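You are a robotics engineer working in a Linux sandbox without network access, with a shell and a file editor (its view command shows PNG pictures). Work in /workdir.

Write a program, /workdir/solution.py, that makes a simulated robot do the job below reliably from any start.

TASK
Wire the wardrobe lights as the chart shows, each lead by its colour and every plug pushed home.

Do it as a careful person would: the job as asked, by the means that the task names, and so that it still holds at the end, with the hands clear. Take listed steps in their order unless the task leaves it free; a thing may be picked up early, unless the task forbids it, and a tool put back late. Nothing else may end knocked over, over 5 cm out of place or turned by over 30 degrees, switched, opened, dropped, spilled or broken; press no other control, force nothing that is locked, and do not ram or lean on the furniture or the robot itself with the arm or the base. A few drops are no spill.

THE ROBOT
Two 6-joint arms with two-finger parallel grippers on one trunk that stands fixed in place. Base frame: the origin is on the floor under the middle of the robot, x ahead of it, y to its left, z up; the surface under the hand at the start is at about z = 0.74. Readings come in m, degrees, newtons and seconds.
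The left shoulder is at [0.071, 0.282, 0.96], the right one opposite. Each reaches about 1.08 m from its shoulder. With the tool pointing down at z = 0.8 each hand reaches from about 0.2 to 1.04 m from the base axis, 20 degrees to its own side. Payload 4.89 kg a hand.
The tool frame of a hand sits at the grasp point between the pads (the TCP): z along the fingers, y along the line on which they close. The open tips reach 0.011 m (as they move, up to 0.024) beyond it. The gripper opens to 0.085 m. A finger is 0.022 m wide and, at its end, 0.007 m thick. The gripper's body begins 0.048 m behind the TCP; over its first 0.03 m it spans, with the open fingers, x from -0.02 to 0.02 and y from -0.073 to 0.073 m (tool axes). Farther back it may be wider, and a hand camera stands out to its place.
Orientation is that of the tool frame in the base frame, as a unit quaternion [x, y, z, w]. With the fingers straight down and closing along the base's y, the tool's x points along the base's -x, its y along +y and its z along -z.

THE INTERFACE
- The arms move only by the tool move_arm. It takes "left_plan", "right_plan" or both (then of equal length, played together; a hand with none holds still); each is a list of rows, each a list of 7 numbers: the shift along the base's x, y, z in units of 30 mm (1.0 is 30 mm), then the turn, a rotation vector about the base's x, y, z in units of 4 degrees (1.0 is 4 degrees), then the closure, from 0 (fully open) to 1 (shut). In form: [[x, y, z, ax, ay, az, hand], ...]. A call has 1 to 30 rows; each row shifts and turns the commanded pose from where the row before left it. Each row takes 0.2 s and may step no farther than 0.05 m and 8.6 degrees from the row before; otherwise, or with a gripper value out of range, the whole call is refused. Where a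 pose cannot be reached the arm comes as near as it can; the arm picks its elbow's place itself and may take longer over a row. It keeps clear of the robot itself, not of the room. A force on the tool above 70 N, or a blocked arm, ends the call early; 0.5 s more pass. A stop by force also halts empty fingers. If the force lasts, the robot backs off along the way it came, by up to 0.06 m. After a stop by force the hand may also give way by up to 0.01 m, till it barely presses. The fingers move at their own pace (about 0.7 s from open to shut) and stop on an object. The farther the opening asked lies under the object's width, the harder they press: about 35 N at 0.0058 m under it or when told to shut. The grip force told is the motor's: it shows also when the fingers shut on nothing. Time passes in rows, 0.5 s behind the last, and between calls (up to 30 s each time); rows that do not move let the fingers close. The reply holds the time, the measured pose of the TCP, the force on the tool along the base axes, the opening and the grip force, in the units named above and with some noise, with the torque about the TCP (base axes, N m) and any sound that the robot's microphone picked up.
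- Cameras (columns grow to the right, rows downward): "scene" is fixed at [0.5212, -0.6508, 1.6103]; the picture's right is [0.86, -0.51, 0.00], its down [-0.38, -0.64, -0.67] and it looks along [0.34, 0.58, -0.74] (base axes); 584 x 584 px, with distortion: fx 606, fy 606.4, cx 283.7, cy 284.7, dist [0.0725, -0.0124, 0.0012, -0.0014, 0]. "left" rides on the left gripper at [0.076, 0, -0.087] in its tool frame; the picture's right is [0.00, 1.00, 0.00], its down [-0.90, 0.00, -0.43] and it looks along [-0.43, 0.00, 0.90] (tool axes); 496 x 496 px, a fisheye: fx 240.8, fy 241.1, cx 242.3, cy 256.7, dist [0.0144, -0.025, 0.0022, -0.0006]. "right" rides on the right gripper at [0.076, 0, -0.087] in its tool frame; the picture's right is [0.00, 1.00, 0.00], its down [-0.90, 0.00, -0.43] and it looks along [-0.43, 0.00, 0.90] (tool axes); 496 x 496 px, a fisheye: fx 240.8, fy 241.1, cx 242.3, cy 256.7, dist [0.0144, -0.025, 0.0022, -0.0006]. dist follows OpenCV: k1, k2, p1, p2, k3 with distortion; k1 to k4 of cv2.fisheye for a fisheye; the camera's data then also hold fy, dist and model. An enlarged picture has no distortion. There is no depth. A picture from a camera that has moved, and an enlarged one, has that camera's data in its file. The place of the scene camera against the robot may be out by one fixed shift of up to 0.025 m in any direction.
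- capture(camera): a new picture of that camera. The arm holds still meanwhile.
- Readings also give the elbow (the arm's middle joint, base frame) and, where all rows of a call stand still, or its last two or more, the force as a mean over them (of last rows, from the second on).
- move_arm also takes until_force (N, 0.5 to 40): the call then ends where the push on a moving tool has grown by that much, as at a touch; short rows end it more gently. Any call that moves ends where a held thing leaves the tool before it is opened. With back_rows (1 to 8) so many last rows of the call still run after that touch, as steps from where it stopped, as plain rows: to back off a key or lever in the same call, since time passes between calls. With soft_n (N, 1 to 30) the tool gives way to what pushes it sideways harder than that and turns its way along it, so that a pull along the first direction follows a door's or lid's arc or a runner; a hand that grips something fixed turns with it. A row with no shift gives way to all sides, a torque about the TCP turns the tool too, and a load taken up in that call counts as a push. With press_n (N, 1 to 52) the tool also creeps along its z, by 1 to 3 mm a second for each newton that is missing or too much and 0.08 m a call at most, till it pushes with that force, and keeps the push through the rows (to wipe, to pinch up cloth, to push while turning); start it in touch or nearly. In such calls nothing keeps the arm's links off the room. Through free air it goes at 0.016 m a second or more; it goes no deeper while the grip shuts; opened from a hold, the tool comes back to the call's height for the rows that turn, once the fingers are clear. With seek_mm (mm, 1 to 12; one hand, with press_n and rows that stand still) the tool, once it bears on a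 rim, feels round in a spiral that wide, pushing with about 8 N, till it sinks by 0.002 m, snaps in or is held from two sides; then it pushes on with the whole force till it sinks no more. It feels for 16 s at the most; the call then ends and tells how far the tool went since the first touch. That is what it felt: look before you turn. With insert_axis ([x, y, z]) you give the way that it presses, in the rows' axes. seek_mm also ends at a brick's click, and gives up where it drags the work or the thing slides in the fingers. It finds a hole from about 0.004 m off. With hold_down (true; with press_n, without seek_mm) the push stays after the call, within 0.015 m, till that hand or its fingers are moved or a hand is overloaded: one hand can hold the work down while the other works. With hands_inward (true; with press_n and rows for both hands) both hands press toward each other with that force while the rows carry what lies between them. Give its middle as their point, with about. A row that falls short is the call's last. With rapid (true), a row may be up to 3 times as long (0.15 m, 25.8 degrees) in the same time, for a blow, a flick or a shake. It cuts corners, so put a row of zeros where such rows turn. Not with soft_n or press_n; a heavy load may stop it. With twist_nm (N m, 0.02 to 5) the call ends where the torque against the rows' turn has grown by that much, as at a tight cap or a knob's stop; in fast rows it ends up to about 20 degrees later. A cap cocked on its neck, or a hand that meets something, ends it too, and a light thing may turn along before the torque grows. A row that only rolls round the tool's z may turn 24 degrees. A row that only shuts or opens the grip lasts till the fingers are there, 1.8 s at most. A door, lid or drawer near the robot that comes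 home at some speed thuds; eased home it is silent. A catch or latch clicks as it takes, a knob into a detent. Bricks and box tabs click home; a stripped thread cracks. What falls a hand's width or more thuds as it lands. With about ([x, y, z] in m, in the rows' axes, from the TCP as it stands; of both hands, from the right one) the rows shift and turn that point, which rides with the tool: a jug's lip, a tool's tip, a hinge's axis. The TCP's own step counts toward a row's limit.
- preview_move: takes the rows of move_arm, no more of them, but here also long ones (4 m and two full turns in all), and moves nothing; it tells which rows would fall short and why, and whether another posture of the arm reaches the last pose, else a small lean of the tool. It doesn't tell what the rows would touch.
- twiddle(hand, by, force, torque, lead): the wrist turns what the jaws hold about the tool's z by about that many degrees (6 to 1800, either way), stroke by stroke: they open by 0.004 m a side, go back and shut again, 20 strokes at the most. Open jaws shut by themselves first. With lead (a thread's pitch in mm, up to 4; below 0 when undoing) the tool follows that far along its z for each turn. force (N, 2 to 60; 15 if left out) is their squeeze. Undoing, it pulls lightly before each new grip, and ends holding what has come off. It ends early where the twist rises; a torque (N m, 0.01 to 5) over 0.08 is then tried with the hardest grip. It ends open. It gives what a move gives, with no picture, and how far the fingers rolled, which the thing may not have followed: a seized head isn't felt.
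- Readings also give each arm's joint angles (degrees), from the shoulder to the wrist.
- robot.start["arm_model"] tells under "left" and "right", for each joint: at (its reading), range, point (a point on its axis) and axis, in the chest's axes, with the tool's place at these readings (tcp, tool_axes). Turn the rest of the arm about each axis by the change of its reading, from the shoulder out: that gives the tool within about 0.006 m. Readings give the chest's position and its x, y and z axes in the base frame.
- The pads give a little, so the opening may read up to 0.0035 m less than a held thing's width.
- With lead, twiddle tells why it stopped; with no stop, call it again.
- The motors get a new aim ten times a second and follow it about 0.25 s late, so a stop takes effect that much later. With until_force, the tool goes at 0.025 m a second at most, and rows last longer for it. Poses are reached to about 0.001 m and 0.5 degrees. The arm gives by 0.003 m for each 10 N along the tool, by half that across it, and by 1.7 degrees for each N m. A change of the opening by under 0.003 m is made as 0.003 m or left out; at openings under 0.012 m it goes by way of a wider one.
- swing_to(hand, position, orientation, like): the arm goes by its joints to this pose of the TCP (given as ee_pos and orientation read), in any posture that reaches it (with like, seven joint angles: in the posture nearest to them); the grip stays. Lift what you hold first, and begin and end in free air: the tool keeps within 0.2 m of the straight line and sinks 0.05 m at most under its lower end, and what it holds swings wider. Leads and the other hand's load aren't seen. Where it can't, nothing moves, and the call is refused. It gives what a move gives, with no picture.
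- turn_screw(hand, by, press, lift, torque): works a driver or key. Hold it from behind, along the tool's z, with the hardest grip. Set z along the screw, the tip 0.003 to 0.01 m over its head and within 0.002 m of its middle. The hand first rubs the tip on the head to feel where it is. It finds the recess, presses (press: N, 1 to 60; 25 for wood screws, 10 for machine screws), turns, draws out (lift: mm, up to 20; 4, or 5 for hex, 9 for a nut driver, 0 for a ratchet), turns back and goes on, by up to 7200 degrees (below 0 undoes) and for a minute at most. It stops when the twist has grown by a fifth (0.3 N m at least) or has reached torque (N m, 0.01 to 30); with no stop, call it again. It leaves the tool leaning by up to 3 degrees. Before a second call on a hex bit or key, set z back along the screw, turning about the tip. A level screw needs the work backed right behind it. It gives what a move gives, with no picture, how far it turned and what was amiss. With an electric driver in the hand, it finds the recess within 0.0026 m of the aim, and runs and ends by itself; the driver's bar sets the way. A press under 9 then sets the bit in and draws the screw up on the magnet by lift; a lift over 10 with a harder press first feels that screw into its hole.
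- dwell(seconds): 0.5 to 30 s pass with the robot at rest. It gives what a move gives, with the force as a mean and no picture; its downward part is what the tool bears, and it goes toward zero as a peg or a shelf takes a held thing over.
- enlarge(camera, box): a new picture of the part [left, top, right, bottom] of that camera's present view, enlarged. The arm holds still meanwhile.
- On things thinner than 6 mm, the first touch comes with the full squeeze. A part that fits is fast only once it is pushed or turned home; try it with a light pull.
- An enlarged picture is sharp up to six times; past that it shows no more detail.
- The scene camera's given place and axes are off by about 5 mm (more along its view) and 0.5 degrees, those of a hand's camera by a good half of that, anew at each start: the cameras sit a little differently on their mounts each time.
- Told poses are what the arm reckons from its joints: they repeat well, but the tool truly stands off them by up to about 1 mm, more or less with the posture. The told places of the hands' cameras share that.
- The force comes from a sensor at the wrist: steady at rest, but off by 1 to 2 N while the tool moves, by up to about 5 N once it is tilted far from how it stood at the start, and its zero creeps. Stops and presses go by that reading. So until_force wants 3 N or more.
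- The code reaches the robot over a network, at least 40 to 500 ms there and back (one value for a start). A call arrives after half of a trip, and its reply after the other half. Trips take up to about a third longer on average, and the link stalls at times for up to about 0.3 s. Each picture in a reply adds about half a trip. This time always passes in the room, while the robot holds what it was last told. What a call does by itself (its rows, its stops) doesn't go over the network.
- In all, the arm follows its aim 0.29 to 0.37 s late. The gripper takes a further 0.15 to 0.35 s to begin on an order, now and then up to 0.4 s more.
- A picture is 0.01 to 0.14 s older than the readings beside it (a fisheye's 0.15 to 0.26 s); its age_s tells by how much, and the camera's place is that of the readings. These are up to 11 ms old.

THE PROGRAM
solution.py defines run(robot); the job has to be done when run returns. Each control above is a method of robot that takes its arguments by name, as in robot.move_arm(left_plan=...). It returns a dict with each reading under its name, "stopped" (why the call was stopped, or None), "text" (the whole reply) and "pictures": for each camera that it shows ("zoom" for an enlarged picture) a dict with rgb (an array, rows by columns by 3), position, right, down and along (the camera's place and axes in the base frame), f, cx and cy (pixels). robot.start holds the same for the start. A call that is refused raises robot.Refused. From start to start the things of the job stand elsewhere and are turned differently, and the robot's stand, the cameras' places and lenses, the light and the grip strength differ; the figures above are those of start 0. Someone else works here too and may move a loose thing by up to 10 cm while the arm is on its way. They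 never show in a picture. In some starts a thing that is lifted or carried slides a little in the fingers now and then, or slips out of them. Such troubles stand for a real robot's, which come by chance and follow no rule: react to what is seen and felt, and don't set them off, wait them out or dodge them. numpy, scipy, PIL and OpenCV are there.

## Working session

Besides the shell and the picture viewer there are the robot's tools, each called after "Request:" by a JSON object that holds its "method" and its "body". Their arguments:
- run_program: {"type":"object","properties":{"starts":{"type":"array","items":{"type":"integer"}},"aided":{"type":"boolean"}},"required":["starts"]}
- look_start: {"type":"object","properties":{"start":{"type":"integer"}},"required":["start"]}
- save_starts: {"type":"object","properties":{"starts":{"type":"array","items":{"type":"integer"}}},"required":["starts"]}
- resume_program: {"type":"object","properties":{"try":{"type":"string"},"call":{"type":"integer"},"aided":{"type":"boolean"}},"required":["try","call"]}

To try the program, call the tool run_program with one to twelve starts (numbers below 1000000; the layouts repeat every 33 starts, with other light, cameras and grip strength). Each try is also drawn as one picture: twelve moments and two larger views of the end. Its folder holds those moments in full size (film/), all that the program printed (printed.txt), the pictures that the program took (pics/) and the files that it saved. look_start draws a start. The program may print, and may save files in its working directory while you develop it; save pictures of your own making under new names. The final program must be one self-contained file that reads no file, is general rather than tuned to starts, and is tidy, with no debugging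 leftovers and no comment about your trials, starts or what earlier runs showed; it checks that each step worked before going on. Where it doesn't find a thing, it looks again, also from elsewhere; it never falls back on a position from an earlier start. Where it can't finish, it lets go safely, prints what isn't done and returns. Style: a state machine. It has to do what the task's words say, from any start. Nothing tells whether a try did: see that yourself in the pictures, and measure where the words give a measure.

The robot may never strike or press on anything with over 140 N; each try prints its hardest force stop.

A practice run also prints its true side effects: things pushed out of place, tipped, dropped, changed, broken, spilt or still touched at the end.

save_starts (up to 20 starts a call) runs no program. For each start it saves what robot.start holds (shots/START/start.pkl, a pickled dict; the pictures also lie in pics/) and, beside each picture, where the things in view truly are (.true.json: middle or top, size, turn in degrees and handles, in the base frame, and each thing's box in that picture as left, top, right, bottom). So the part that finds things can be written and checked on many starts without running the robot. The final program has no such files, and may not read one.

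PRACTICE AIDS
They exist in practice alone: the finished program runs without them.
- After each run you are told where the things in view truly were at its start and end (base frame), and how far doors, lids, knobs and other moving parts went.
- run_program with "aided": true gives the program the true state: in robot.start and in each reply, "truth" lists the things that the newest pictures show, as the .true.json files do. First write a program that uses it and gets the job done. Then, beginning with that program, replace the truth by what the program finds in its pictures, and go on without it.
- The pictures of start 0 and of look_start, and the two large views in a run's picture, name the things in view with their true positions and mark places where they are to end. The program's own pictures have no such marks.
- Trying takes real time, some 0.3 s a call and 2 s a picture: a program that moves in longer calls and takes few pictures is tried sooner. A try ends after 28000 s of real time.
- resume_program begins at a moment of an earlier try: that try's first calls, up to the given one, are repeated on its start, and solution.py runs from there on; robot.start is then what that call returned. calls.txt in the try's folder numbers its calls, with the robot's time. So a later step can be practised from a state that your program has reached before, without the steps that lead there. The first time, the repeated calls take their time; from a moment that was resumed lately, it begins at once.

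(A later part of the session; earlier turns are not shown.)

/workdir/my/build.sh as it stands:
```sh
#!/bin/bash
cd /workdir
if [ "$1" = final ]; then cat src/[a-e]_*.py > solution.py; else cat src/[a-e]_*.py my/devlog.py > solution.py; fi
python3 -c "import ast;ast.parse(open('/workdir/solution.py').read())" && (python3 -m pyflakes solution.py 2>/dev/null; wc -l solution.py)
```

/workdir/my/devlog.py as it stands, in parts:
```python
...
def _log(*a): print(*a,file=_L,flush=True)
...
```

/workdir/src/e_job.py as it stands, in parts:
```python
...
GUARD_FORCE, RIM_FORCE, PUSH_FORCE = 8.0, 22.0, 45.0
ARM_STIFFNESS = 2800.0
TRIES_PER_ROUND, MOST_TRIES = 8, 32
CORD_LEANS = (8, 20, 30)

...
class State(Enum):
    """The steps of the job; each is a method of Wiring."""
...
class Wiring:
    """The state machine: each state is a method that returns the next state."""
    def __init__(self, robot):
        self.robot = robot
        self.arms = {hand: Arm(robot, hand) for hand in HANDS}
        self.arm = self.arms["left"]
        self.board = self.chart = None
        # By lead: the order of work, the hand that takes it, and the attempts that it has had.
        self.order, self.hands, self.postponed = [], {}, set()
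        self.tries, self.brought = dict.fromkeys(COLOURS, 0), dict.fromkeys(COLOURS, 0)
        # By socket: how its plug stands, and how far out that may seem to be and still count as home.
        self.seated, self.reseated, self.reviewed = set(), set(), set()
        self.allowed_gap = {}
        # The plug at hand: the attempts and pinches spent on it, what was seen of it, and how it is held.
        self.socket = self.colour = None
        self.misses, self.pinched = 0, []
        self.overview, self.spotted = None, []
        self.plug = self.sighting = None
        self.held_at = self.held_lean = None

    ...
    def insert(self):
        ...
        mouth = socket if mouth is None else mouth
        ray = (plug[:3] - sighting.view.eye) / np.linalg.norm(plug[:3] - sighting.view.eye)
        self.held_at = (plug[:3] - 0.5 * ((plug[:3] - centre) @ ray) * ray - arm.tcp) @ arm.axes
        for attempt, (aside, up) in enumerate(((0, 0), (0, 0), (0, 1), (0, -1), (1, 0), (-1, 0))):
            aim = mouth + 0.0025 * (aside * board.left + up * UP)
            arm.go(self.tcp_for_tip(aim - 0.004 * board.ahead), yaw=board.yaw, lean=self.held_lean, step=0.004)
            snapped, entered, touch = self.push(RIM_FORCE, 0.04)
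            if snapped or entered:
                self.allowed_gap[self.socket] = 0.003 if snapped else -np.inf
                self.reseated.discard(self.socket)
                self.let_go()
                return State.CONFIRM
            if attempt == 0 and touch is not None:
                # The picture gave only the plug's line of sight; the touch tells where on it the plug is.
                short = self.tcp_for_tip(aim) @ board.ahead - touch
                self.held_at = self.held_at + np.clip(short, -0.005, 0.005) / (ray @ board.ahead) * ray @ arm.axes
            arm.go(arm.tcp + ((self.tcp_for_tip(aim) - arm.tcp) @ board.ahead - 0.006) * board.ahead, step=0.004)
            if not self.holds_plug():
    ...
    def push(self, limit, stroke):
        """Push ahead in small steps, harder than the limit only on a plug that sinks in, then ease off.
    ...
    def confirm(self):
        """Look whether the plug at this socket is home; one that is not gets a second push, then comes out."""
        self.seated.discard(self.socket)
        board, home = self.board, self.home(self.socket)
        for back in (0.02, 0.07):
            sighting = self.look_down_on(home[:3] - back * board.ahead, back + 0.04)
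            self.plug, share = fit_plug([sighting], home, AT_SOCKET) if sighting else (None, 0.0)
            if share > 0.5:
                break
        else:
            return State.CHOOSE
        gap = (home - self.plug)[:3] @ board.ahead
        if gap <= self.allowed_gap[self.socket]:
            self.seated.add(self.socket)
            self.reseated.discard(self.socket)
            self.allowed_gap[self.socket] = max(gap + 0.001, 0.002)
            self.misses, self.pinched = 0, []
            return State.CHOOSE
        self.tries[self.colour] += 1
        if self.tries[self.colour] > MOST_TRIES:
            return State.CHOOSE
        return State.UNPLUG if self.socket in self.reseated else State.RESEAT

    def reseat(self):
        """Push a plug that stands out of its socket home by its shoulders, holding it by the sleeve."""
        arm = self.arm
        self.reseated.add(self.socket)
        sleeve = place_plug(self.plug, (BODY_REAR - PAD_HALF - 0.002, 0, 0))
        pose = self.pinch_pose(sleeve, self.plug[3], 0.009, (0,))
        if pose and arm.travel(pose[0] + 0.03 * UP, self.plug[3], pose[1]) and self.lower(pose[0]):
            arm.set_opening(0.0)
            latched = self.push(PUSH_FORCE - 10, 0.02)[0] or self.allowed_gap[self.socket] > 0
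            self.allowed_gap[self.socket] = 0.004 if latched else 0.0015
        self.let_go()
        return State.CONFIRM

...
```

View /workdir/my/gap_1055.png

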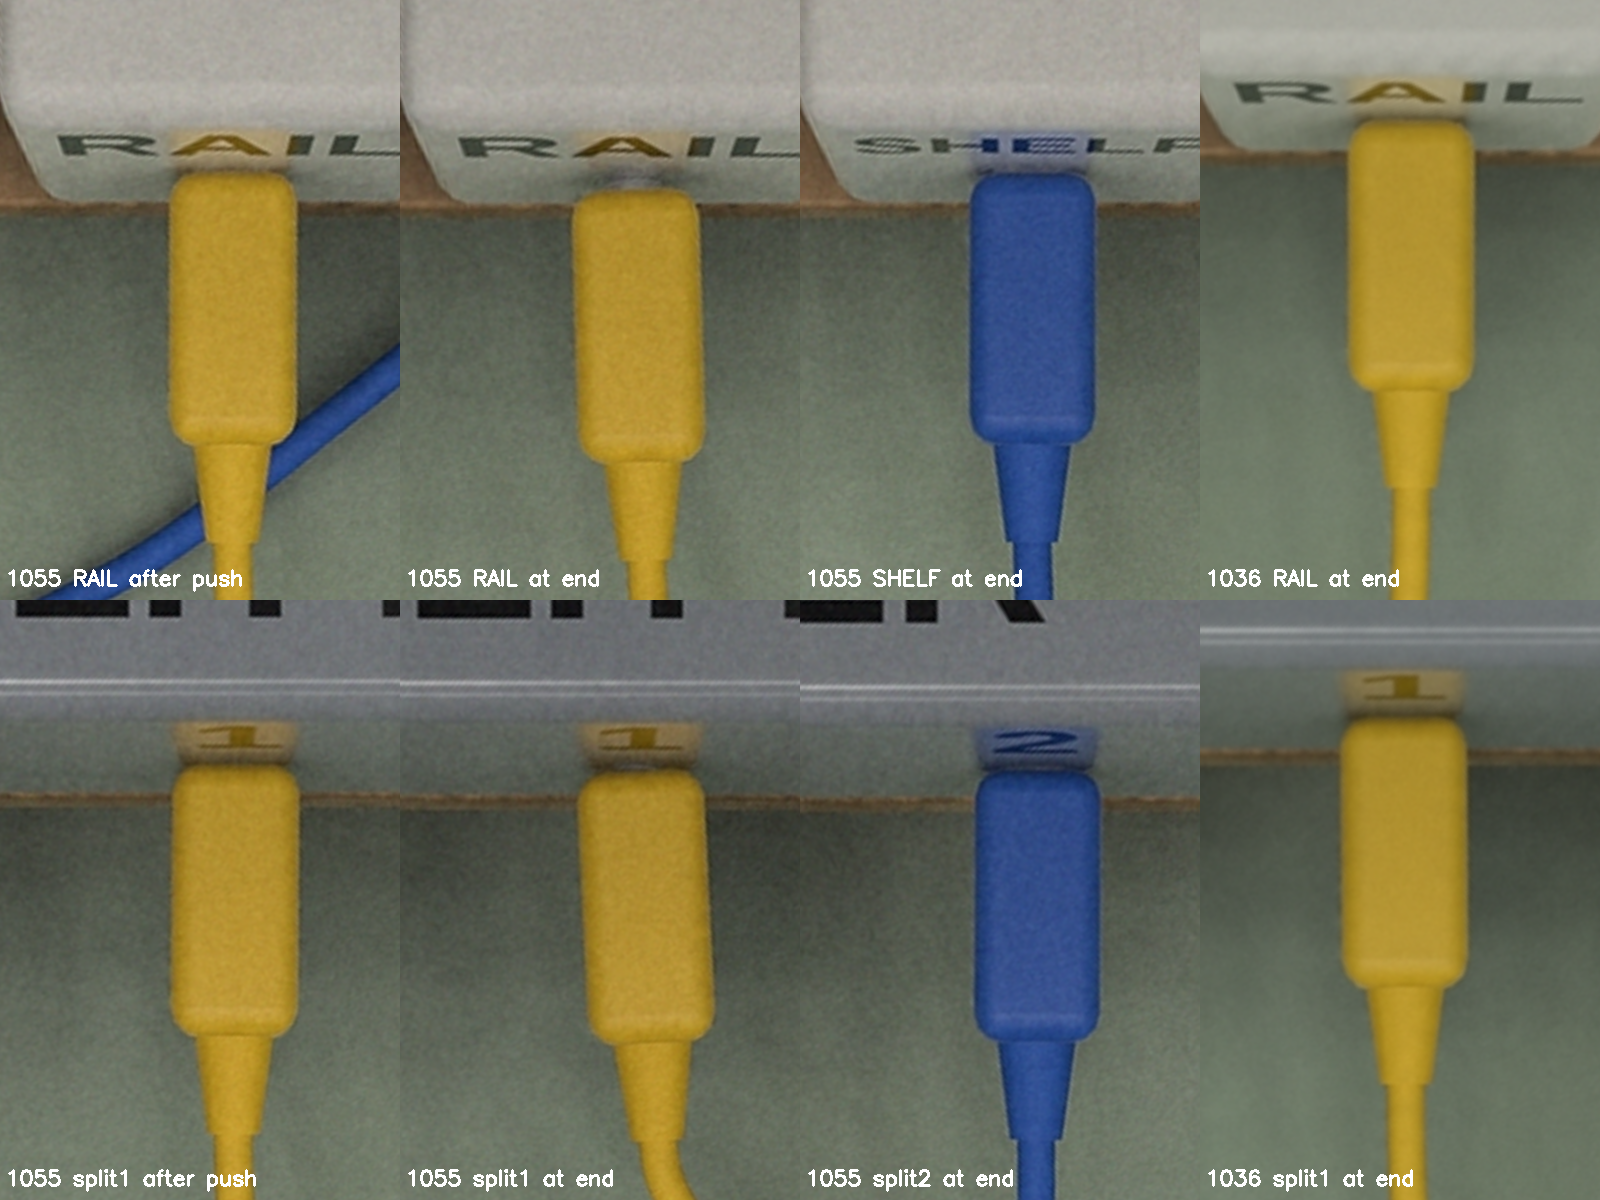

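```bash
cd /workdir && python3 - <<'E'
import glob,re,numpy as np,collections
D=[];A=[]
for f in sorted(glob.glob('runs/01[456]_*/log.txt')):
    L=open(f).read().splitlines(); cur=None; per=collections.defaultdict(list)
    for l in L:
        if not l.startswith(' '):
            m=re.match(r'(\w+) (\w+) s(\d)',l); cur=m.groups() if m else None
            if cur and cur[0] in('insert','reseat','unplug'): per[cur[2]]=[]
        elif cur and cur[0]=='confirm' and l.startswith('    fit'):
            n=[float(x) for x in re.findall(r'-?\d+\.?\d*',l)]
            per[cur[2]].append((n[1],n[7],n[8] if len(n)>8 else np.nan,cur[1]))
    for s,v in per.items():
        v=[x for x in v if x[1]>0.5]
        if v: A.append(-14-v[0][0])
        if len(v)>1:
            d=v[0][0]-v[-1][0]; D.append(d)
            if abs(d)>0.35: print(f,s,v)
D=np.array(D);A=np.array(A)
print(len(D),'change first->review mm: sd',D.std().round(2),np.percentile(D,[0,1,5,50,95,99,100]).round(2))
print('first gap',A.mean().round(2),A.std().round(2),np.percentile(A,[0,1,5,50,95,99,100]).round(2))
E
grep -n "reseat" runs/01[2-6]_*/log.txt | head; cat src/c_plugs.py
```

```text
runs/014_start0/log.txt 7 [(-14.6, 0.97, -0.1, 'yellow'), (-15.2, 0.95, -0.7, 'yellow')]
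runs/014_start11/log.txt 7 [(-12.7, 0.99, -2.4, 'yellow'), (-13.1, 0.99, -2.7, 'yellow')]
runs/014_start11/log.txt 1 [(-14.4, 0.94, -0.2, 'red'), (-14.8, 0.91, -0.7, 'red')]
runs/014_start15/log.txt 4 [(-14.4, 1.0, -0.9, 'yellow'), (-13.6, 1.0, -0.2, 'yellow')]
runs/014_start15/log.txt 7 [(-14.0, 0.92, -0.3, 'yellow'), (-14.4, 0.95, -0.8, 'yellow')]
runs/014_start15/log.txt 5 [(-14.4, 0.93, -0.9, 'blue'), (-13.9, 0.94, -0.4, 'blue')]
runs/014_start29/log.txt 0 [(-12.9, 0.99, -1.9, 'red'), (-12.4, 0.96, -1.4, 'red')]
runs/014_start29/log.txt 6 [(-15.4, 0.9, 0.1, 'blue'), (-15.8, 0.91, -0.3, 'blue')]
runs/014_start32/log.txt 4 [(-14.3, 0.9, -0.0, 'yellow'), (-14.9, 0.92, 0.4, 'yellow')]
runs/014_start5/log.txt 1 [(-14.6, 0.93, 0.1, 'red'), (-15.0, 0.94, -0.3, 'red')]
runs/014_start6/log.txt 3 [(-14.5, 0.95, -1.3, 'black'), (-15.0, 0.98, -1.8, 'black')]
runs/014_start7/log.txt 6 [(-13.7, 0.98, 0.1, 'blue'), (-14.7, 0.99, -0.9, 'blue')]
runs/014_start9/log.txt 4 [(-13.5, 0.98, -0.0, 'yellow'), (-13.1, 0.98, 0.4, 'yellow')]
runs/015_start36/log.txt 7 [(-13.3, 0.99, -1.0, 'yellow'), (-14.4, 0.87, -1.1, 'yellow')]
runs/015_start51/log.txt 0 [(-15.0, 0.97, -0.0, 'red'), (-16.0, 0.94, -1.0, 'red')]
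runs/015_start57/log.txt 3 [(-14.8, 0.97, -1.2, 'black'), (-15.3, 1.0, -1.7, 'black')]
runs/015_start58/log.txt 4 [(-14.1, 0.9, 0.4, 'yellow'), (-14.6, 0.93, -0.1, 'yellow')]
runs/015_start58/log.txt 3 [(-14.6, 0.9, -0.1, 'black'), (-13.9, 0.83, 0.6, 'black')]
runs/015_start58/log.txt 6 [(-14.4, 0.91, 0.3, 'blue'), (-14.8, 0.99, -0.1, 'blue')]
runs/015_start59/log.txt 6 [(-14.0, 0.93, -1.1, 'blue'), (-14.4, 0.99, -1.5, 'blue')]
runs/015_start60/log.txt 1 [(-15.0, 0.91, 1.1, 'red'), (-15.6, 0.91, 0.5, 'red')]
runs/015_start63/log.txt 4 [(-14.7, 0.99, -0.3, 'yellow'), (-14.3, 0.89, 0.2, 'yellow')]
runs/015_start63/log.txt 1 [(-13.9, 0.99, 1.2, 'red'), (-14.6, 0.99, 0.5, 'red')]
runs/016_start41/log.txt 3 [(-14.8, 0.77, -0.5, 'black'), (-16.0, 0.8, -1.7, 'black')]
runs/016_start46/log.txt 3 [(-14.5, 0.98, -0.5, 'black'), (-14.0, 0.91, -0.1, 'black')]
runs/016_start46/log.txt 1 [(-14.6, 0.94, 0.2, 'red'), (-15.3, 0.97, -0.4, 'red')]
runs/016_start47/log.txt 3 [(-14.5, 0.92, 1.4, 'black'), (-15.2, 0.86, 0.7, 'black')]
runs/016_start62/log.txt 4 [(-15.8, 0.94, -0.5, 'yellow'), (-15.4, 0.9, -0.1, 'yellow')]
runs/016_start65/log.txt 3 [(-14.7, 0.95, -0.8, 'black'), (-14.3, 0.99, -0.3, 'black')]
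runs/016_start65/log.txt 2 [(-14.1, 0.92, -0.2, 'black'), (-14.5, 0.91, -0.5, 'black')]
runs/016_start65/log.txt 6 [(-14.6, 0.98, -0.6, 'blue'), (-14.2, 0.96, -0.2, 'blue')]
runs/016_start83/log.txt 4 [(-14.9, 0.99, -0.6, 'yellow'), (-14.1, 0.87, 0.1, 'yellow')]
runs/016_start85/log.txt 7 [(-12.6, 0.95, -0.1, 'yellow'), (-12.1, 0.86, 0.4, 'yellow')]
runs/016_start85/log.txt 5 [(-13.8, 0.95, -0.2, 'blue'), (-12.8, 0.86, 0.7, 'blue')]
runs/016_start86/log.txt 3 [(-14.1, 0.85, 0.1, 'black'), (-14.6, 0.99, -0.3, 'black')]
runs/016_start86/log.txt 7 [(-14.7, 0.88, 0.2, 'yellow'), (-14.2, 0.96, 0.7, 'yellow')]
runs/016_start86/log.txt 0 [(-14.8, 0.98, -0.3, 'red'), (-14.4, 0.86, 0.2, 'red')]
runs/016_start98/log.txt 3 [(-14.1, 0.84, 0.9, 'black'), (-14.7, 0.83, 0.3, 'black')]
runs/016_start98/log.txt 6 [(-14.9, 0.99, 0.7, 'blue'), (-14.5, 0.93, 1.0, 'blue')]
286 change first->review mm: sd 0.27 [-1.   -0.71 -0.4   0.    0.48  1.    1.2 ]
first gap 0.4 0.51 [-1.4  -1.1  -0.38  0.4   1.2   1.8   2.8 ]
runs/012_start32/log.txt:4:reseat yellow s7 try1 t=760 call=2
runs/013_start32/log.txt:4:reseat yellow s7 try1 t=760 call=2
runs/014_start29/log.txt:106:reseat yellow s7 try3 t=264 call=150
runs/015_start60/log.txt:158:reseat red s0 try3 t=480 call=228
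runs/016_start85/log.txt:193:reseat blue s5 try2 t=587 call=316
# ---------------------------------------------------------------- plugs and cords
# A plug's pose is (x, y, z, yaw, pitch, roll); its barrel points along its own x.

def rod(start, end, start_radius, end_radius):
    angles = np.radians(np.arange(0, 360, 30))
    ring = np.stack([np.zeros(12), np.cos(angles), np.sin(angles)], 1)
    return np.concatenate([ring * start_radius + [start, 0, 0], ring * end_radius + [end, 0, 0]])


def block(start, end, half, radius):
    bulges = np.array([bulge for bulge in product((0.0, 0.5, 1.0), repeat=3) if max(bulge) == 1])
    bulges *= radius / np.linalg.norm(bulges, axis=1, keepdims=True)
    corner = np.array([(end - start) / 2, half, half]) - radius + bulges
    return np.concatenate([corner * signs for signs in product((1, -1), repeat=3)]) + [(start + end) / 2, 0, 0]


PLUG_SOLIDS = (
    block(BODY_REAR, BODY_FRONT, PLUG_HALF, BODY_ROUNDING),
    rod(BODY_REAR, PLUG_TAIL, 0.0043, 0.0029),
    rod(PLUG_TAIL, PLUG_TAIL - 0.012, 0.003, 0.004),
)


def place_plug(pose, points):
    return np.asarray(points) @ turn("ZYX", pose[3:] * [1, -1, 1]).T + pose[:3]


def resting_height(pose):
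    """How high a plug's middle is over the table when it rests on it at this pitch and roll."""
    barrel = rod(BODY_FRONT, PLUG_TIP, 0.0027, 0.002)
    return pose[2] - place_plug(pose, np.concatenate([barrel, *PLUG_SOLIDS[:2]]))[:, 2].min()


def plug_outline(view, pose):
    """Points on the outline of a plug's body and sleeve, with their outward normals in the picture."""
    hulls = []
    for solid in PLUG_SOLIDS:
        pixels = view.project(place_plug(pose, solid))
        order = cv2.convexHull(np.float32(pixels), returnPoints=False)[:, 0]
        edges = np.roll(pixels[order], -1, 0) - pixels[order]
        lengths = np.linalg.norm(edges, axis=1) + 1e-9
        hulls.append((solid[order], pixels[order], edges, lengths, edges[:, ::-1] * [1, -1] / lengths[:, None]))
    step = 0.001 * view.scale(pose[:3])
    points, normals = [], []
    for index, (corners, pixels, edges, lengths, outward) in enumerate(hulls[:2]):
        ends = np.cumsum(lengths)
        along = np.arange(0, ends[-1], step)
        edge = np.searchsorted(ends, along, side="right")
        part = (1 - (ends[edge] - along) / lengths[edge])[:, None]
        spots, free = pixels[edge] + part * edges[edge], np.ones(len(edge), bool)
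        for _, others, _, _, others_outward in hulls[:index] + hulls[index + 1:]:
            free &= ((spots[:, None] - others) * others_outward).sum(-1).max(1) > 0.6 * step
        points.append((corners[edge] + part * (np.roll(corners, -1, 0) - corners)[edge])[free])
        normals.append(outward[edge][free])
    return np.concatenate(points), np.concatenate(normals)


class Sighting:
    """One view's evidence of one lead: where its colour shows, and what the view cannot see."""

    def __init__(self, view, table, colour, board, covers, near):
        self.view, self.board, self.covers = view, board, covers
        likeness = lead_likeness(view.rgb, table, 0.05 * view.scale(near))
        self.shades, self.image = likeness[colour], np.minimum(likeness[colour], 1.0)
        self.leads = np.float32(ramp(np.max(list(likeness.values()), axis=0), 0.15, 0.5))
        self.table = np.float32(table_likeness(blur(view.rgb, 1.0), table))

    def open_at(self, points, margin=0.003):
        """Which points the view shows, hidden neither by the gripper nor by the things on the board."""
        eye, local = self.board.to_board(self.view.eye), self.board.to_board(points)
        return self.view.sees(points, margin) & ~shaded(eye, local, self.covers, margin - 0.001)

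    def thickness(self, points):
        """Half the width of the coloured patch that shows at each point."""
        fine = cv2.resize(self.image, None, fx=2, fy=2, interpolation=cv2.INTER_LINEAR)
        depth = cv2.distanceTransform(np.uint8(fine > 0.5), cv2.DIST_L2, 5) / 2
        return sample(depth, 2 * self.view.project(points) + 0.5) / self.view.scale(points)

    def on_table(self, points):
        """Which of a map's points the view shows within the outline of the table top."""
        seen = self.open_at(points)
        green = cv2.morphologyEx(np.uint8(seen & (self.view.sample(points, self.table) > 0.5)),
                                 cv2.MORPH_OPEN, disc(7))
        top = np.zeros_like(green)
        if green.any():
            cv2.fillConvexPoly(top, cv2.convexHull(cv2.findNonZero(green)), 1)
        return seen & (top > 0)

    def agreement(self, pose):
        """How well a plug's outline in this pose parts the lead's colour from the rest; 1 at best."""
        points, normals = plug_outline(self.view, pose)
        points, gap = place_plug(pose, points), max(0.0008 * self.view.scale(pose[:3]), 1.5)
        pixels, shades = self.view.project(points), blur(self.shades, 0.8)
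        inside, outside = sample(shades, [pixels - gap * normals, pixels + gap * normals])
        weights = side_weights(normals) * self.open_at(points, 0.0015)
        parted = ramp(inside, 0.1, 0.4) * ramp(outside / (inside + 1e-6), 0.9, 0.6)
        return parted @ weights / (weights.sum() + 1e-9)

    def match_plug(self, point):
        """The pose of a lying plug near the point that matches best, and how well it does."""
        view, best = self.view, (0.0, None)
        shifts = 0.002 * np.array([(x, y, 0) for x in range(-4, 5) for y in range(-4, 5)])
        offsets = (view.project(point + shifts) - view.project(point))[:, None]
        gap = max(0.002 * view.scale(point), 1.2)
        for yaw in range(-180, 180, 10):
            pose = np.array([*point, yaw, 0.0, 0.0])
            points, normals = plug_outline(view, pose)
            pixels = view.project(place_plug(pose, points)) + offsets
            edge = sample(self.image, pixels - gap * normals) - sample(self.image, pixels + gap * normals)
            arc = [(-0.024 - 0.016 * np.cos(a), 0.016 * np.sin(a), -0.002) for a in np.linspace(-0.7, 0.7, 9)]
            cord = sample(self.image, view.project(place_plug(pose, arc)) + offsets).max(1)
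            score = 0.8 * edge.mean(1) + 0.2 * cord
            if score.max() > best[0]:
                best = (score.max(), np.array([*(point + shifts[score.argmax()]), yaw, 0.0, 0.0]))
        return best

    def plugs(self, low, high):
        """The poses of the plugs that lie in this part of the table, the best match first."""
        grid = Grid(low, high, 0.002)
        points = grid.points(self.board.origin[2] + PLUG_HALF)
        thickness = blur(self.thickness(points) * self.on_table(points), 1.0)
        peaks = (thickness == cv2.dilate(thickness, disc(6))) & (thickness > 0.0036) & (thickness < 0.016)
        spots = points[peaks][np.argsort(-thickness[peaks])]
        found = []
        for score, pose in sorted(map(self.match_plug, spots[:8]), key=lambda match: -match[0]):
            if score > 0.4 and all(np.linalg.norm(pose[:3] - other[:3]) > 0.014 for other in found):
                found.append(pose)
        return found

    def follow_cord(self, plug):
        """Follow the cord from a plug: its points, the way along it to each, and its yaw back to the plug."""
        tail, eye = place_plug(plug, (PLUG_TAIL, 0, 0)), self.view.eye
        point = eye + (tail - eye) * (self.board.origin[2] + CORD_RADIUS - eye[2]) / (tail[2] - eye[2])
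        yaw, bends, step, lost, found = plug[3] + 180, np.arange(-45, 46, 5), 0.004, 0, []
        for way in np.arange(step, CORD_LENGTH - 0.02, step):
            rays = point + heading(yaw + bends)[:, None] * np.arange(0.003, 0.017, 0.002)[:, None]
            colour = self.view.sample(rays, self.image) * self.open_at(rays, 0.001)
            best = ((colour.mean(1) + 0.03) * (1 - 0.006 * np.abs(bends))).argmax()
            yaw += bends[best]
            point = point + step * heading(yaw)
            lost = 0 if colour[best].mean() > 0.1 else lost + 1
            if lost > 6:
                break
            if colour[best].min() > 0.1:
                found.append([*point, way, wrap(yaw + 180)])
        found = np.reshape(found, (-1, 5))
        return found[:, :3], found[:, 3], found[:, 4]

    def under_fingers(self, points, yaws, image, across):
        """The image's mean along lines as long as the pads are wide, so far to the side of each point."""
        ahead, aside = np.reshape(np.meshgrid(np.linspace(-0.012, 0.012, 9), across), (2, -1, 1))
        spots = points[:, None] + heading(yaws)[:, None] * ahead + heading(yaws + 90)[:, None] * aside
        return self.view.sample(spots, image).mean(1)

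    def clutter(self, points, yaws, clear=0.008):
        """How much of any lead lies where the fingers would come down, at least so far aside of these points."""
        across = np.outer((1, -1), np.arange(clear, 0.0205, 0.002)).ravel()
        return self.under_fingers(points, yaws, self.leads, across)

    def cord_near(self, point, yaw):
        """A place close to the point, and a yaw close to this one, at which the cord lies free; or None."""
        ahead, aside, yaws = np.reshape(np.meshgrid((-0.015, 0.0, 0.015), np.arange(-0.024, 0.025, 0.001),
                                                    yaw + np.arange(-30, 31, 10)), (3, -1))
        points = point + np.outer(ahead, heading(yaw)) + np.outer(aside, heading(yaw + 90))
        cord = self.under_fingers(points, yaws, self.image, np.linspace(-0.002, 0.002, 5))
        score = cord - 4 * self.clutter(points, yaws) - 8 * np.hypot(ahead, aside) - 0.003 * np.abs(yaws - yaw)
        best = score.argmax()
        return (points[best], yaws[best]) if score[best] > 0.2 else None


def fit_plug(sightings, pose, spread, resting=False):
    """Fit a plug's pose to its outline in the sightings; also gives the share of it that was found.

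    A resting plug rises as it tilts, so that its lowest point keeps its height.
    """
    by_view = {sighting.view: sighting for sighting in sightings}

    def lifted(trial):
        rise = resting_height(trial) - resting_height(pose) if resting else 0.0
        return trial + [0, 0, rise, 0, 0, 0]

    def place(trial, points):
        return place_plug(lifted(trial), points)

    def outline(view, trial):
        points, normals = plug_outline(view, lifted(trial))
        seen = by_view[view].open_at(place(trial, points), 0.0015)
        return points[seen], normals[seen]

    shots = [(sighting.view, blur(sighting.shades, 0.8)) for sighting in sightings]
    scale = max(sighting.view.scale(pose[:3]) for sighting in sightings)
    reaches = [max(int(reach * scale), 3) for reach in (0.006, 0.003, 0.0015, 0.001)]
    fitted, share = fit_outline(shots, outline, place, pose, spread, reaches, 0.2)
    return lifted(fitted), share


def settle_plug(sightings, guess):
    """A loose plug's pose from views of it, the first from above, and how well it agrees with the last.

    The plug lies flat on the table unless a pose that its cord or another one props matches better.
    """
    above, best = sightings[0], (-1.0, guess, 0.0)
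    weights = np.array([0.5] + [1.0] * (len(sightings) - 1)) / (len(sightings) - 0.5)
    for pitch, roll, prop in ((0, 0, 0), (0, guess[5], 0), (0, 0, 1), (-14, 0, 0), (-28, 0, 0),
                              (10, guess[5], 0), (22, guess[5], 0)):
        start, ray = np.array([*guess[:4], pitch, roll]), guess[:3] - above.view.eye
        height = above.board.origin[2] + 2 * CORD_RADIUS * prop + resting_height(start)
        start[:3] += ray / ray[2] * (height - guess[2])
        tilting = 6.0 if pitch or prop else 0.0
        plug, _ = fit_plug(sightings, start, (0.004, 0.004, 0.0, 8.0, tilting, 12.0), True)
        seen = [sighting.agreement(fit_plug([sighting], plug, (0.0007, 0.0007, 0, 1, 0, 0))[0])
                for sighting in sightings]
        score = seen @ weights - 0.008 * tilting
        if score > best[0]:
            best = (score, plug, seen[-1])
    return best[1:]
```

```bash
cd /workdir && cp -r src my/src_v1 && python3 - <<'E'
p='src/e_job.py';s=open(p).read()
def rep(a,b):
    global s
    assert s.count(a)==1,a
    s=s.replace(a,b)
rep("""ARM_STIFFNESS = 2800.0
""","""ARM_STIFFNESS = 2800.0
MOST_CREEP = 0.0008
""")
rep("""        self.allowed_gap = {}
""","""        self.latched, self.allowed_gap = {}, {}
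""")
rep("""                self.allowed_gap[self.socket] = 0.003 if snapped else -np.inf
""","""                self.latched[self.socket] = snapped
                self.allowed_gap[self.socket] = 0.003 if snapped else -np.inf
""")
rep("""then comes out.\"\"\"
        self.seated.discard(self.socket)
""","""then comes out.\"\"\"
        just_pushed = self.socket not in self.seated
        self.seated.discard(self.socket)
""")
rep("""            self.allowed_gap[self.socket] = max(gap + 0.001, 0.002)
""","""            if just_pushed:
                self.allowed_gap[self.socket] = gap + MOST_CREEP
""")
rep("""        self.reseated.add(self.socket)
""","""        self.reseated.add(self.socket)
        self.reviewed &= {self.socket}
""")
rep("""            latched = self.push(PUSH_FORCE - 10, 0.02)[0] or self.allowed_gap[self.socket] > 0
            self.allowed_gap[self.socket] = 0.004 if latched else 0.0015
""","""            self.latched[self.socket] |= self.push(PUSH_FORCE - 10, 0.02)[0]
            self.allowed_gap[self.socket] = 0.004 if self.latched[self.socket] else 0.0015
""")
open(p,'w').write(s)
E
cat > my/hook_reseat.py <<'E'

_forced=set();_rev=Wiring.review
def _review(self):
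    r=_rev(self)
    if r is State.CONFIRM and self.socket not in _forced:
        _forced.add(self.socket);_S['keep']=(self.socket,self.allowed_gap[self.socket]);self.allowed_gap[self.socket]=-1.0;_log('    FORCED')
    return r
Wiring.review=_review
_res=Wiring.reseat
def _reseat(self):
    if _S.get('keep'): self.allowed_gap[_S['keep'][0]]=_S['keep'][1];_S['keep']=None
    seen=set(self.reviewed);r=_res(self)
    if len(_forced)<8: self.reviewed=seen
    return r
Wiring.reseat=_reseat
E
my/build.sh && cat my/hook_reseat.py >> solution.py && diff my/src_v1/e_job.py src/e_job.py
```

```text
1477 solution.py
7a8
> MOST_CREEP = 0.0008
56c57
<         self.allowed_gap = {}
---
>         self.latched, self.allowed_gap = {}, {}
457a459
>                 self.latched[self.socket] = snapped
508a511
>         just_pushed = self.socket not in self.seated
522c525,526
<             self.allowed_gap[self.socket] = max(gap + 0.001, 0.002)
---
>             if just_pushed:
>                 self.allowed_gap[self.socket] = gap + MOST_CREEP
533a538
>         self.reviewed &= {self.socket}
538,539c543,544
<             latched = self.push(PUSH_FORCE - 10, 0.02)[0] or self.allowed_gap[self.socket] > 0
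<             self.allowed_gap[self.socket] = 0.004 if latched else 0.0015
---
>             self.latched[self.socket] |= self.push(PUSH_FORCE - 10, 0.02)[0]
>             self.allowed_gap[self.socket] = 0.004 if self.latched[self.socket] else 0.0015
```

Request:
{"method": "run_program", "body": {"starts": [1055,1036,1037,1003,1004,1022], "aided": true}}

```text
start 1055: the program ran to its end; ended at 1003 s after 517 calls; force stops 0; side effects: none; picture: runs/020_start1055/film.png
truly, at the start (base frame, m): red lead middle [0.805, 0.359, 0.743]; red plug middle [0.908, 0.44, 0.746], turned -85.0 degrees; red plug middle [0.922, 0.297, 0.746], turned -85.0 degrees; black lead middle [0.555, 0.308, 0.742]; black plug middle [0.64, 0.409, 0.746], turned -73.0 degrees; black plug middle [0.681, 0.271, 0.746], turned -73.0 degrees; yellow lead middle [0.787, -0.366, 0.743]; yellow plug middle [0.911, -0.312, 0.746], turned -99.0 degrees; yellow plug middle [0.881, -0.452, 0.746], turned -98.0 degrees; blue lead middle [0.777, -0.335, 0.744]; blue plug middle [0.89, -0.269, 0.746], turned -93.0 degrees; blue plug middle [0.884, -0.413, 0.746], turned -94.0 degrees
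truly, at the end (base frame, m): red lead middle [0.635, 0.169, 0.754]; red plug middle [0.746, 0.205, 0.77], turned -91.0 degrees; red plug middle [0.746, 0.135, 0.77], turned -90.0 degrees; black lead middle [0.636, 0.053, 0.754]; black plug middle [0.746, 0.085, 0.769], turned -90.0 degrees; black plug middle [0.746, 0.027, 0.77], turned -90.0 degrees; yellow lead middle [0.666, -0.161, 0.754]; yellow plug middle [0.745, -0.021, 0.77], turned -89.0 degrees; yellow plug middle [0.746, -0.215, 0.77], turned -89.0 degrees; blue lead middle [0.663, -0.13, 0.77]; blue plug middle [0.746, -0.15, 0.77], turned 90.0 degrees; blue plug middle [0.746, -0.067, 0.77], turned -90.0 degrees
All eight plugs are home.

start 1036: the program ran to its end; ended at 913 s after 508 calls; force stops 0; side effects: none; picture: runs/020_start1036/film.png
truly, at the start (base frame, m): red lead middle [0.826, 0.357, 0.743]; red plug middle [0.958, 0.361, 0.746], turned -122.0 degrees; red plug middle [0.883, 0.238, 0.746], turned -122.0 degrees; black lead middle [0.605, 0.276, 0.743]; black plug middle [0.662, 0.386, 0.746], turned -55.0 degrees; black plug middle [0.744, 0.268, 0.746], turned -56.0 degrees; yellow lead middle [0.473, -0.347, 0.739]; yellow plug middle [0.586, -0.279, 0.746], turned -92.0 degrees; yellow plug middle [0.581, -0.423, 0.746], turned -92.0 degrees; blue lead middle [0.803, -0.427, 0.743]; blue plug middle [0.874, -0.316, 0.746], turned -66.0 degrees; blue plug middle [0.933, -0.448, 0.746], turned -66.0 degrees
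truly, at the end (base frame, m): red lead middle [0.585, 0.17, 0.754]; red plug middle [0.696, 0.205, 0.77], turned -89.0 degrees; red plug middle [0.696, 0.134, 0.77], turned -89.0 degrees; black lead middle [0.586, 0.065, 0.753]; black plug middle [0.696, 0.085, 0.77], turned -89.0 degrees; black plug middle [0.695, 0.027, 0.769], turned -90.0 degrees; yellow lead middle [0.591, -0.118, 0.753]; yellow plug middle [0.696, -0.02, 0.77], turned -89.0 degrees; yellow plug middle [0.696, -0.215, 0.77], turned -90.0 degrees; blue lead middle [0.585, -0.108, 0.755]; blue plug middle [0.695, -0.067, 0.77], turned -90.0 degrees; blue plug middle [0.696, -0.15, 0.77], turned -89.0 degrees
All eight plugs are home.

start 1037: the program ran to its end; ended at 966 s after 482 calls; force stops 0; side effects: none; picture: runs/020_start1037/film.png
truly, at the start (base frame, m): red lead middle [0.8, 0.421, 0.743]; red plug middle [0.902, 0.503, 0.746], turned -84.0 degrees; red plug middle [0.919, 0.36, 0.746], turned -87.0 degrees; black lead middle [0.682, 0.38, 0.743]; black plug middle [0.738, 0.498, 0.746], turned -58.0 degrees; black plug middle [0.814, 0.376, 0.747], turned -59.0 degrees; yellow lead middle [0.639, -0.114, 0.743]; yellow plug middle [0.764, -0.07, 0.746], turned -104.0 degrees; yellow plug middle [0.73, -0.21, 0.746], turned -104.0 degrees; blue lead middle [0.932, -0.219, 0.743]; blue plug middle [1.064, -0.219, 0.746], turned -123.0 degrees; blue plug middle [0.985, -0.339, 0.746], turned -123.0 degrees
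truly, at the end (base frame, m): red lead middle [0.685, 0.267, 0.754]; red plug middle [0.796, 0.305, 0.77], turned -90.0 degrees; red plug middle [0.796, 0.235, 0.77], turned -90.0 degrees; black lead middle [0.685, 0.155, 0.754]; black plug middle [0.796, 0.185, 0.77], turned -90.0 degrees; black plug middle [0.796, 0.127, 0.77], turned -89.0 degrees; yellow lead middle [0.691, -0.017, 0.753]; yellow plug middle [0.796, 0.08, 0.77], turned -90.0 degrees; yellow plug middle [0.796, -0.115, 0.77], turned -91.0 degrees; blue lead middle [0.685, -0.006, 0.755]; blue plug middle [0.796, 0.033, 0.77], turned -91.0 degrees; blue plug middle [0.796, -0.05, 0.77], turned -90.0 degrees
All eight plugs are home.

start 1003: the program ran to its end; ended at 898 s after 517 calls; force stops 0; side effects: none; picture: runs/020_start1003/film.png
truly, at the start (base frame, m): red lead middle [0.826, 0.357, 0.743]; red plug middle [0.958, 0.361, 0.746], turned -122.0 degrees; red plug middle [0.883, 0.238, 0.746], turned -122.0 degrees; black lead middle [0.605, 0.276, 0.743]; black plug middle [0.662, 0.386, 0.746], turned -55.0 degrees; black plug middle [0.744, 0.268, 0.746], turned -56.0 degrees; yellow lead middle [0.473, -0.347, 0.739]; yellow plug middle [0.586, -0.279, 0.746], turned -92.0 degrees; yellow plug middle [0.581, -0.423, 0.746], turned -92.0 degrees; blue lead middle [0.803, -0.427, 0.743]; blue plug middle [0.874, -0.316, 0.746], turned -66.0 degrees; blue plug middle [0.933, -0.448, 0.746], turned -66.0 degrees
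truly, at the end (base frame, m): red lead middle [0.586, 0.168, 0.753]; red plug middle [0.696, 0.204, 0.77], turned -89.0 degrees; red plug middle [0.696, 0.135, 0.77], turned -89.0 degrees; black lead middle [0.588, 0.074, 0.753]; black plug middle [0.695, 0.085, 0.769], turned -90.0 degrees; black plug middle [0.695, 0.026, 0.769], turned -89.0 degrees; yellow lead middle [0.591, -0.117, 0.752]; yellow plug middle [0.696, -0.02, 0.77], turned -91.0 degrees; yellow plug middle [0.695, -0.215, 0.769], turned -90.0 degrees; blue lead middle [0.585, -0.106, 0.754]; blue plug middle [0.695, -0.067, 0.769], turned -90.0 degrees; blue plug middle [0.696, -0.15, 0.77], turned -91.0 degrees
All eight plugs are home.

start 1004: the program ran to its end; ended at 1017 s after 483 calls; force stops 0; side effects: none; picture: runs/020_start1004/film.png
truly, at the start (base frame, m): red lead middle [0.8, 0.421, 0.743]; red plug middle [0.902, 0.503, 0.746], turned -84.0 degrees; red plug middle [0.919, 0.36, 0.746], turned -87.0 degrees; black lead middle [0.682, 0.38, 0.743]; black plug middle [0.738, 0.498, 0.746], turned -58.0 degrees; black plug middle [0.814, 0.376, 0.747], turned -59.0 degrees; yellow lead middle [0.639, -0.114, 0.743]; yellow plug middle [0.764, -0.07, 0.746], turned -104.0 degrees; yellow plug middle [0.73, -0.21, 0.746], turned -104.0 degrees; blue lead middle [0.932, -0.219, 0.743]; blue plug middle [1.064, -0.219, 0.746], turned -123.0 degrees; blue plug middle [0.985, -0.339, 0.746], turned -123.0 degrees
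truly, at the end (base frame, m): red lead middle [0.685, 0.268, 0.753]; red plug middle [0.796, 0.305, 0.77], turned -90.0 degrees; red plug middle [0.796, 0.235, 0.77], turned -90.0 degrees; black lead middle [0.685, 0.158, 0.753]; black plug middle [0.796, 0.185, 0.77], turned -90.0 degrees; black plug middle [0.796, 0.127, 0.769], turned -90.0 degrees; yellow lead middle [0.691, -0.017, 0.752]; yellow plug middle [0.796, 0.08, 0.77], turned -91.0 degrees; yellow plug middle [0.796, -0.115, 0.77], turned -90.0 degrees; blue lead middle [0.685, -0.008, 0.754]; blue plug middle [0.795, 0.033, 0.769], turned -91.0 degrees; blue plug middle [0.796, -0.05, 0.769], turned -90.0 degrees
All eight plugs are home.

start 1022: the program ran to its end; ended at 981 s after 533 calls; force stops 0; side effects: none; picture: runs/020_start1022/film.png
truly, at the start (base frame, m): red lead middle [0.805, 0.359, 0.743]; red plug middle [0.908, 0.44, 0.746], turned -85.0 degrees; red plug middle [0.922, 0.297, 0.746], turned -85.0 degrees; black lead middle [0.555, 0.308, 0.742]; black plug middle [0.64, 0.409, 0.746], turned -73.0 degrees; black plug middle [0.681, 0.271, 0.746], turned -73.0 degrees; yellow lead middle [0.787, -0.366, 0.743]; yellow plug middle [0.911, -0.312, 0.746], turned -99.0 degrees; yellow plug middle [0.881, -0.452, 0.746], turned -98.0 degrees; blue lead middle [0.777, -0.335, 0.744]; blue plug middle [0.89, -0.269, 0.746], turned -93.0 degrees; blue plug middle [0.884, -0.413, 0.746], turned -94.0 degrees
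truly, at the end (base frame, m): red lead middle [0.635, 0.167, 0.754]; red plug middle [0.745, 0.204, 0.77], turned -87.0 degrees; red plug middle [0.746, 0.135, 0.77], turned -90.0 degrees; black lead middle [0.635, 0.053, 0.753]; black plug middle [0.745, 0.085, 0.769], turned -90.0 degrees; black plug middle [0.746, 0.027, 0.77], turned -90.0 degrees; yellow lead middle [0.642, -0.123, 0.753]; yellow plug middle [0.746, -0.02, 0.77], turned -91.0 degrees; yellow plug middle [0.745, -0.215, 0.77], turned -91.0 degrees; blue lead middle [0.671, -0.107, 0.753]; blue plug middle [0.745, -0.067, 0.77], turned -91.0 degrees; blue plug middle [0.745, -0.15, 0.77], turned -92.0 degrees
All eight plugs are home.
```

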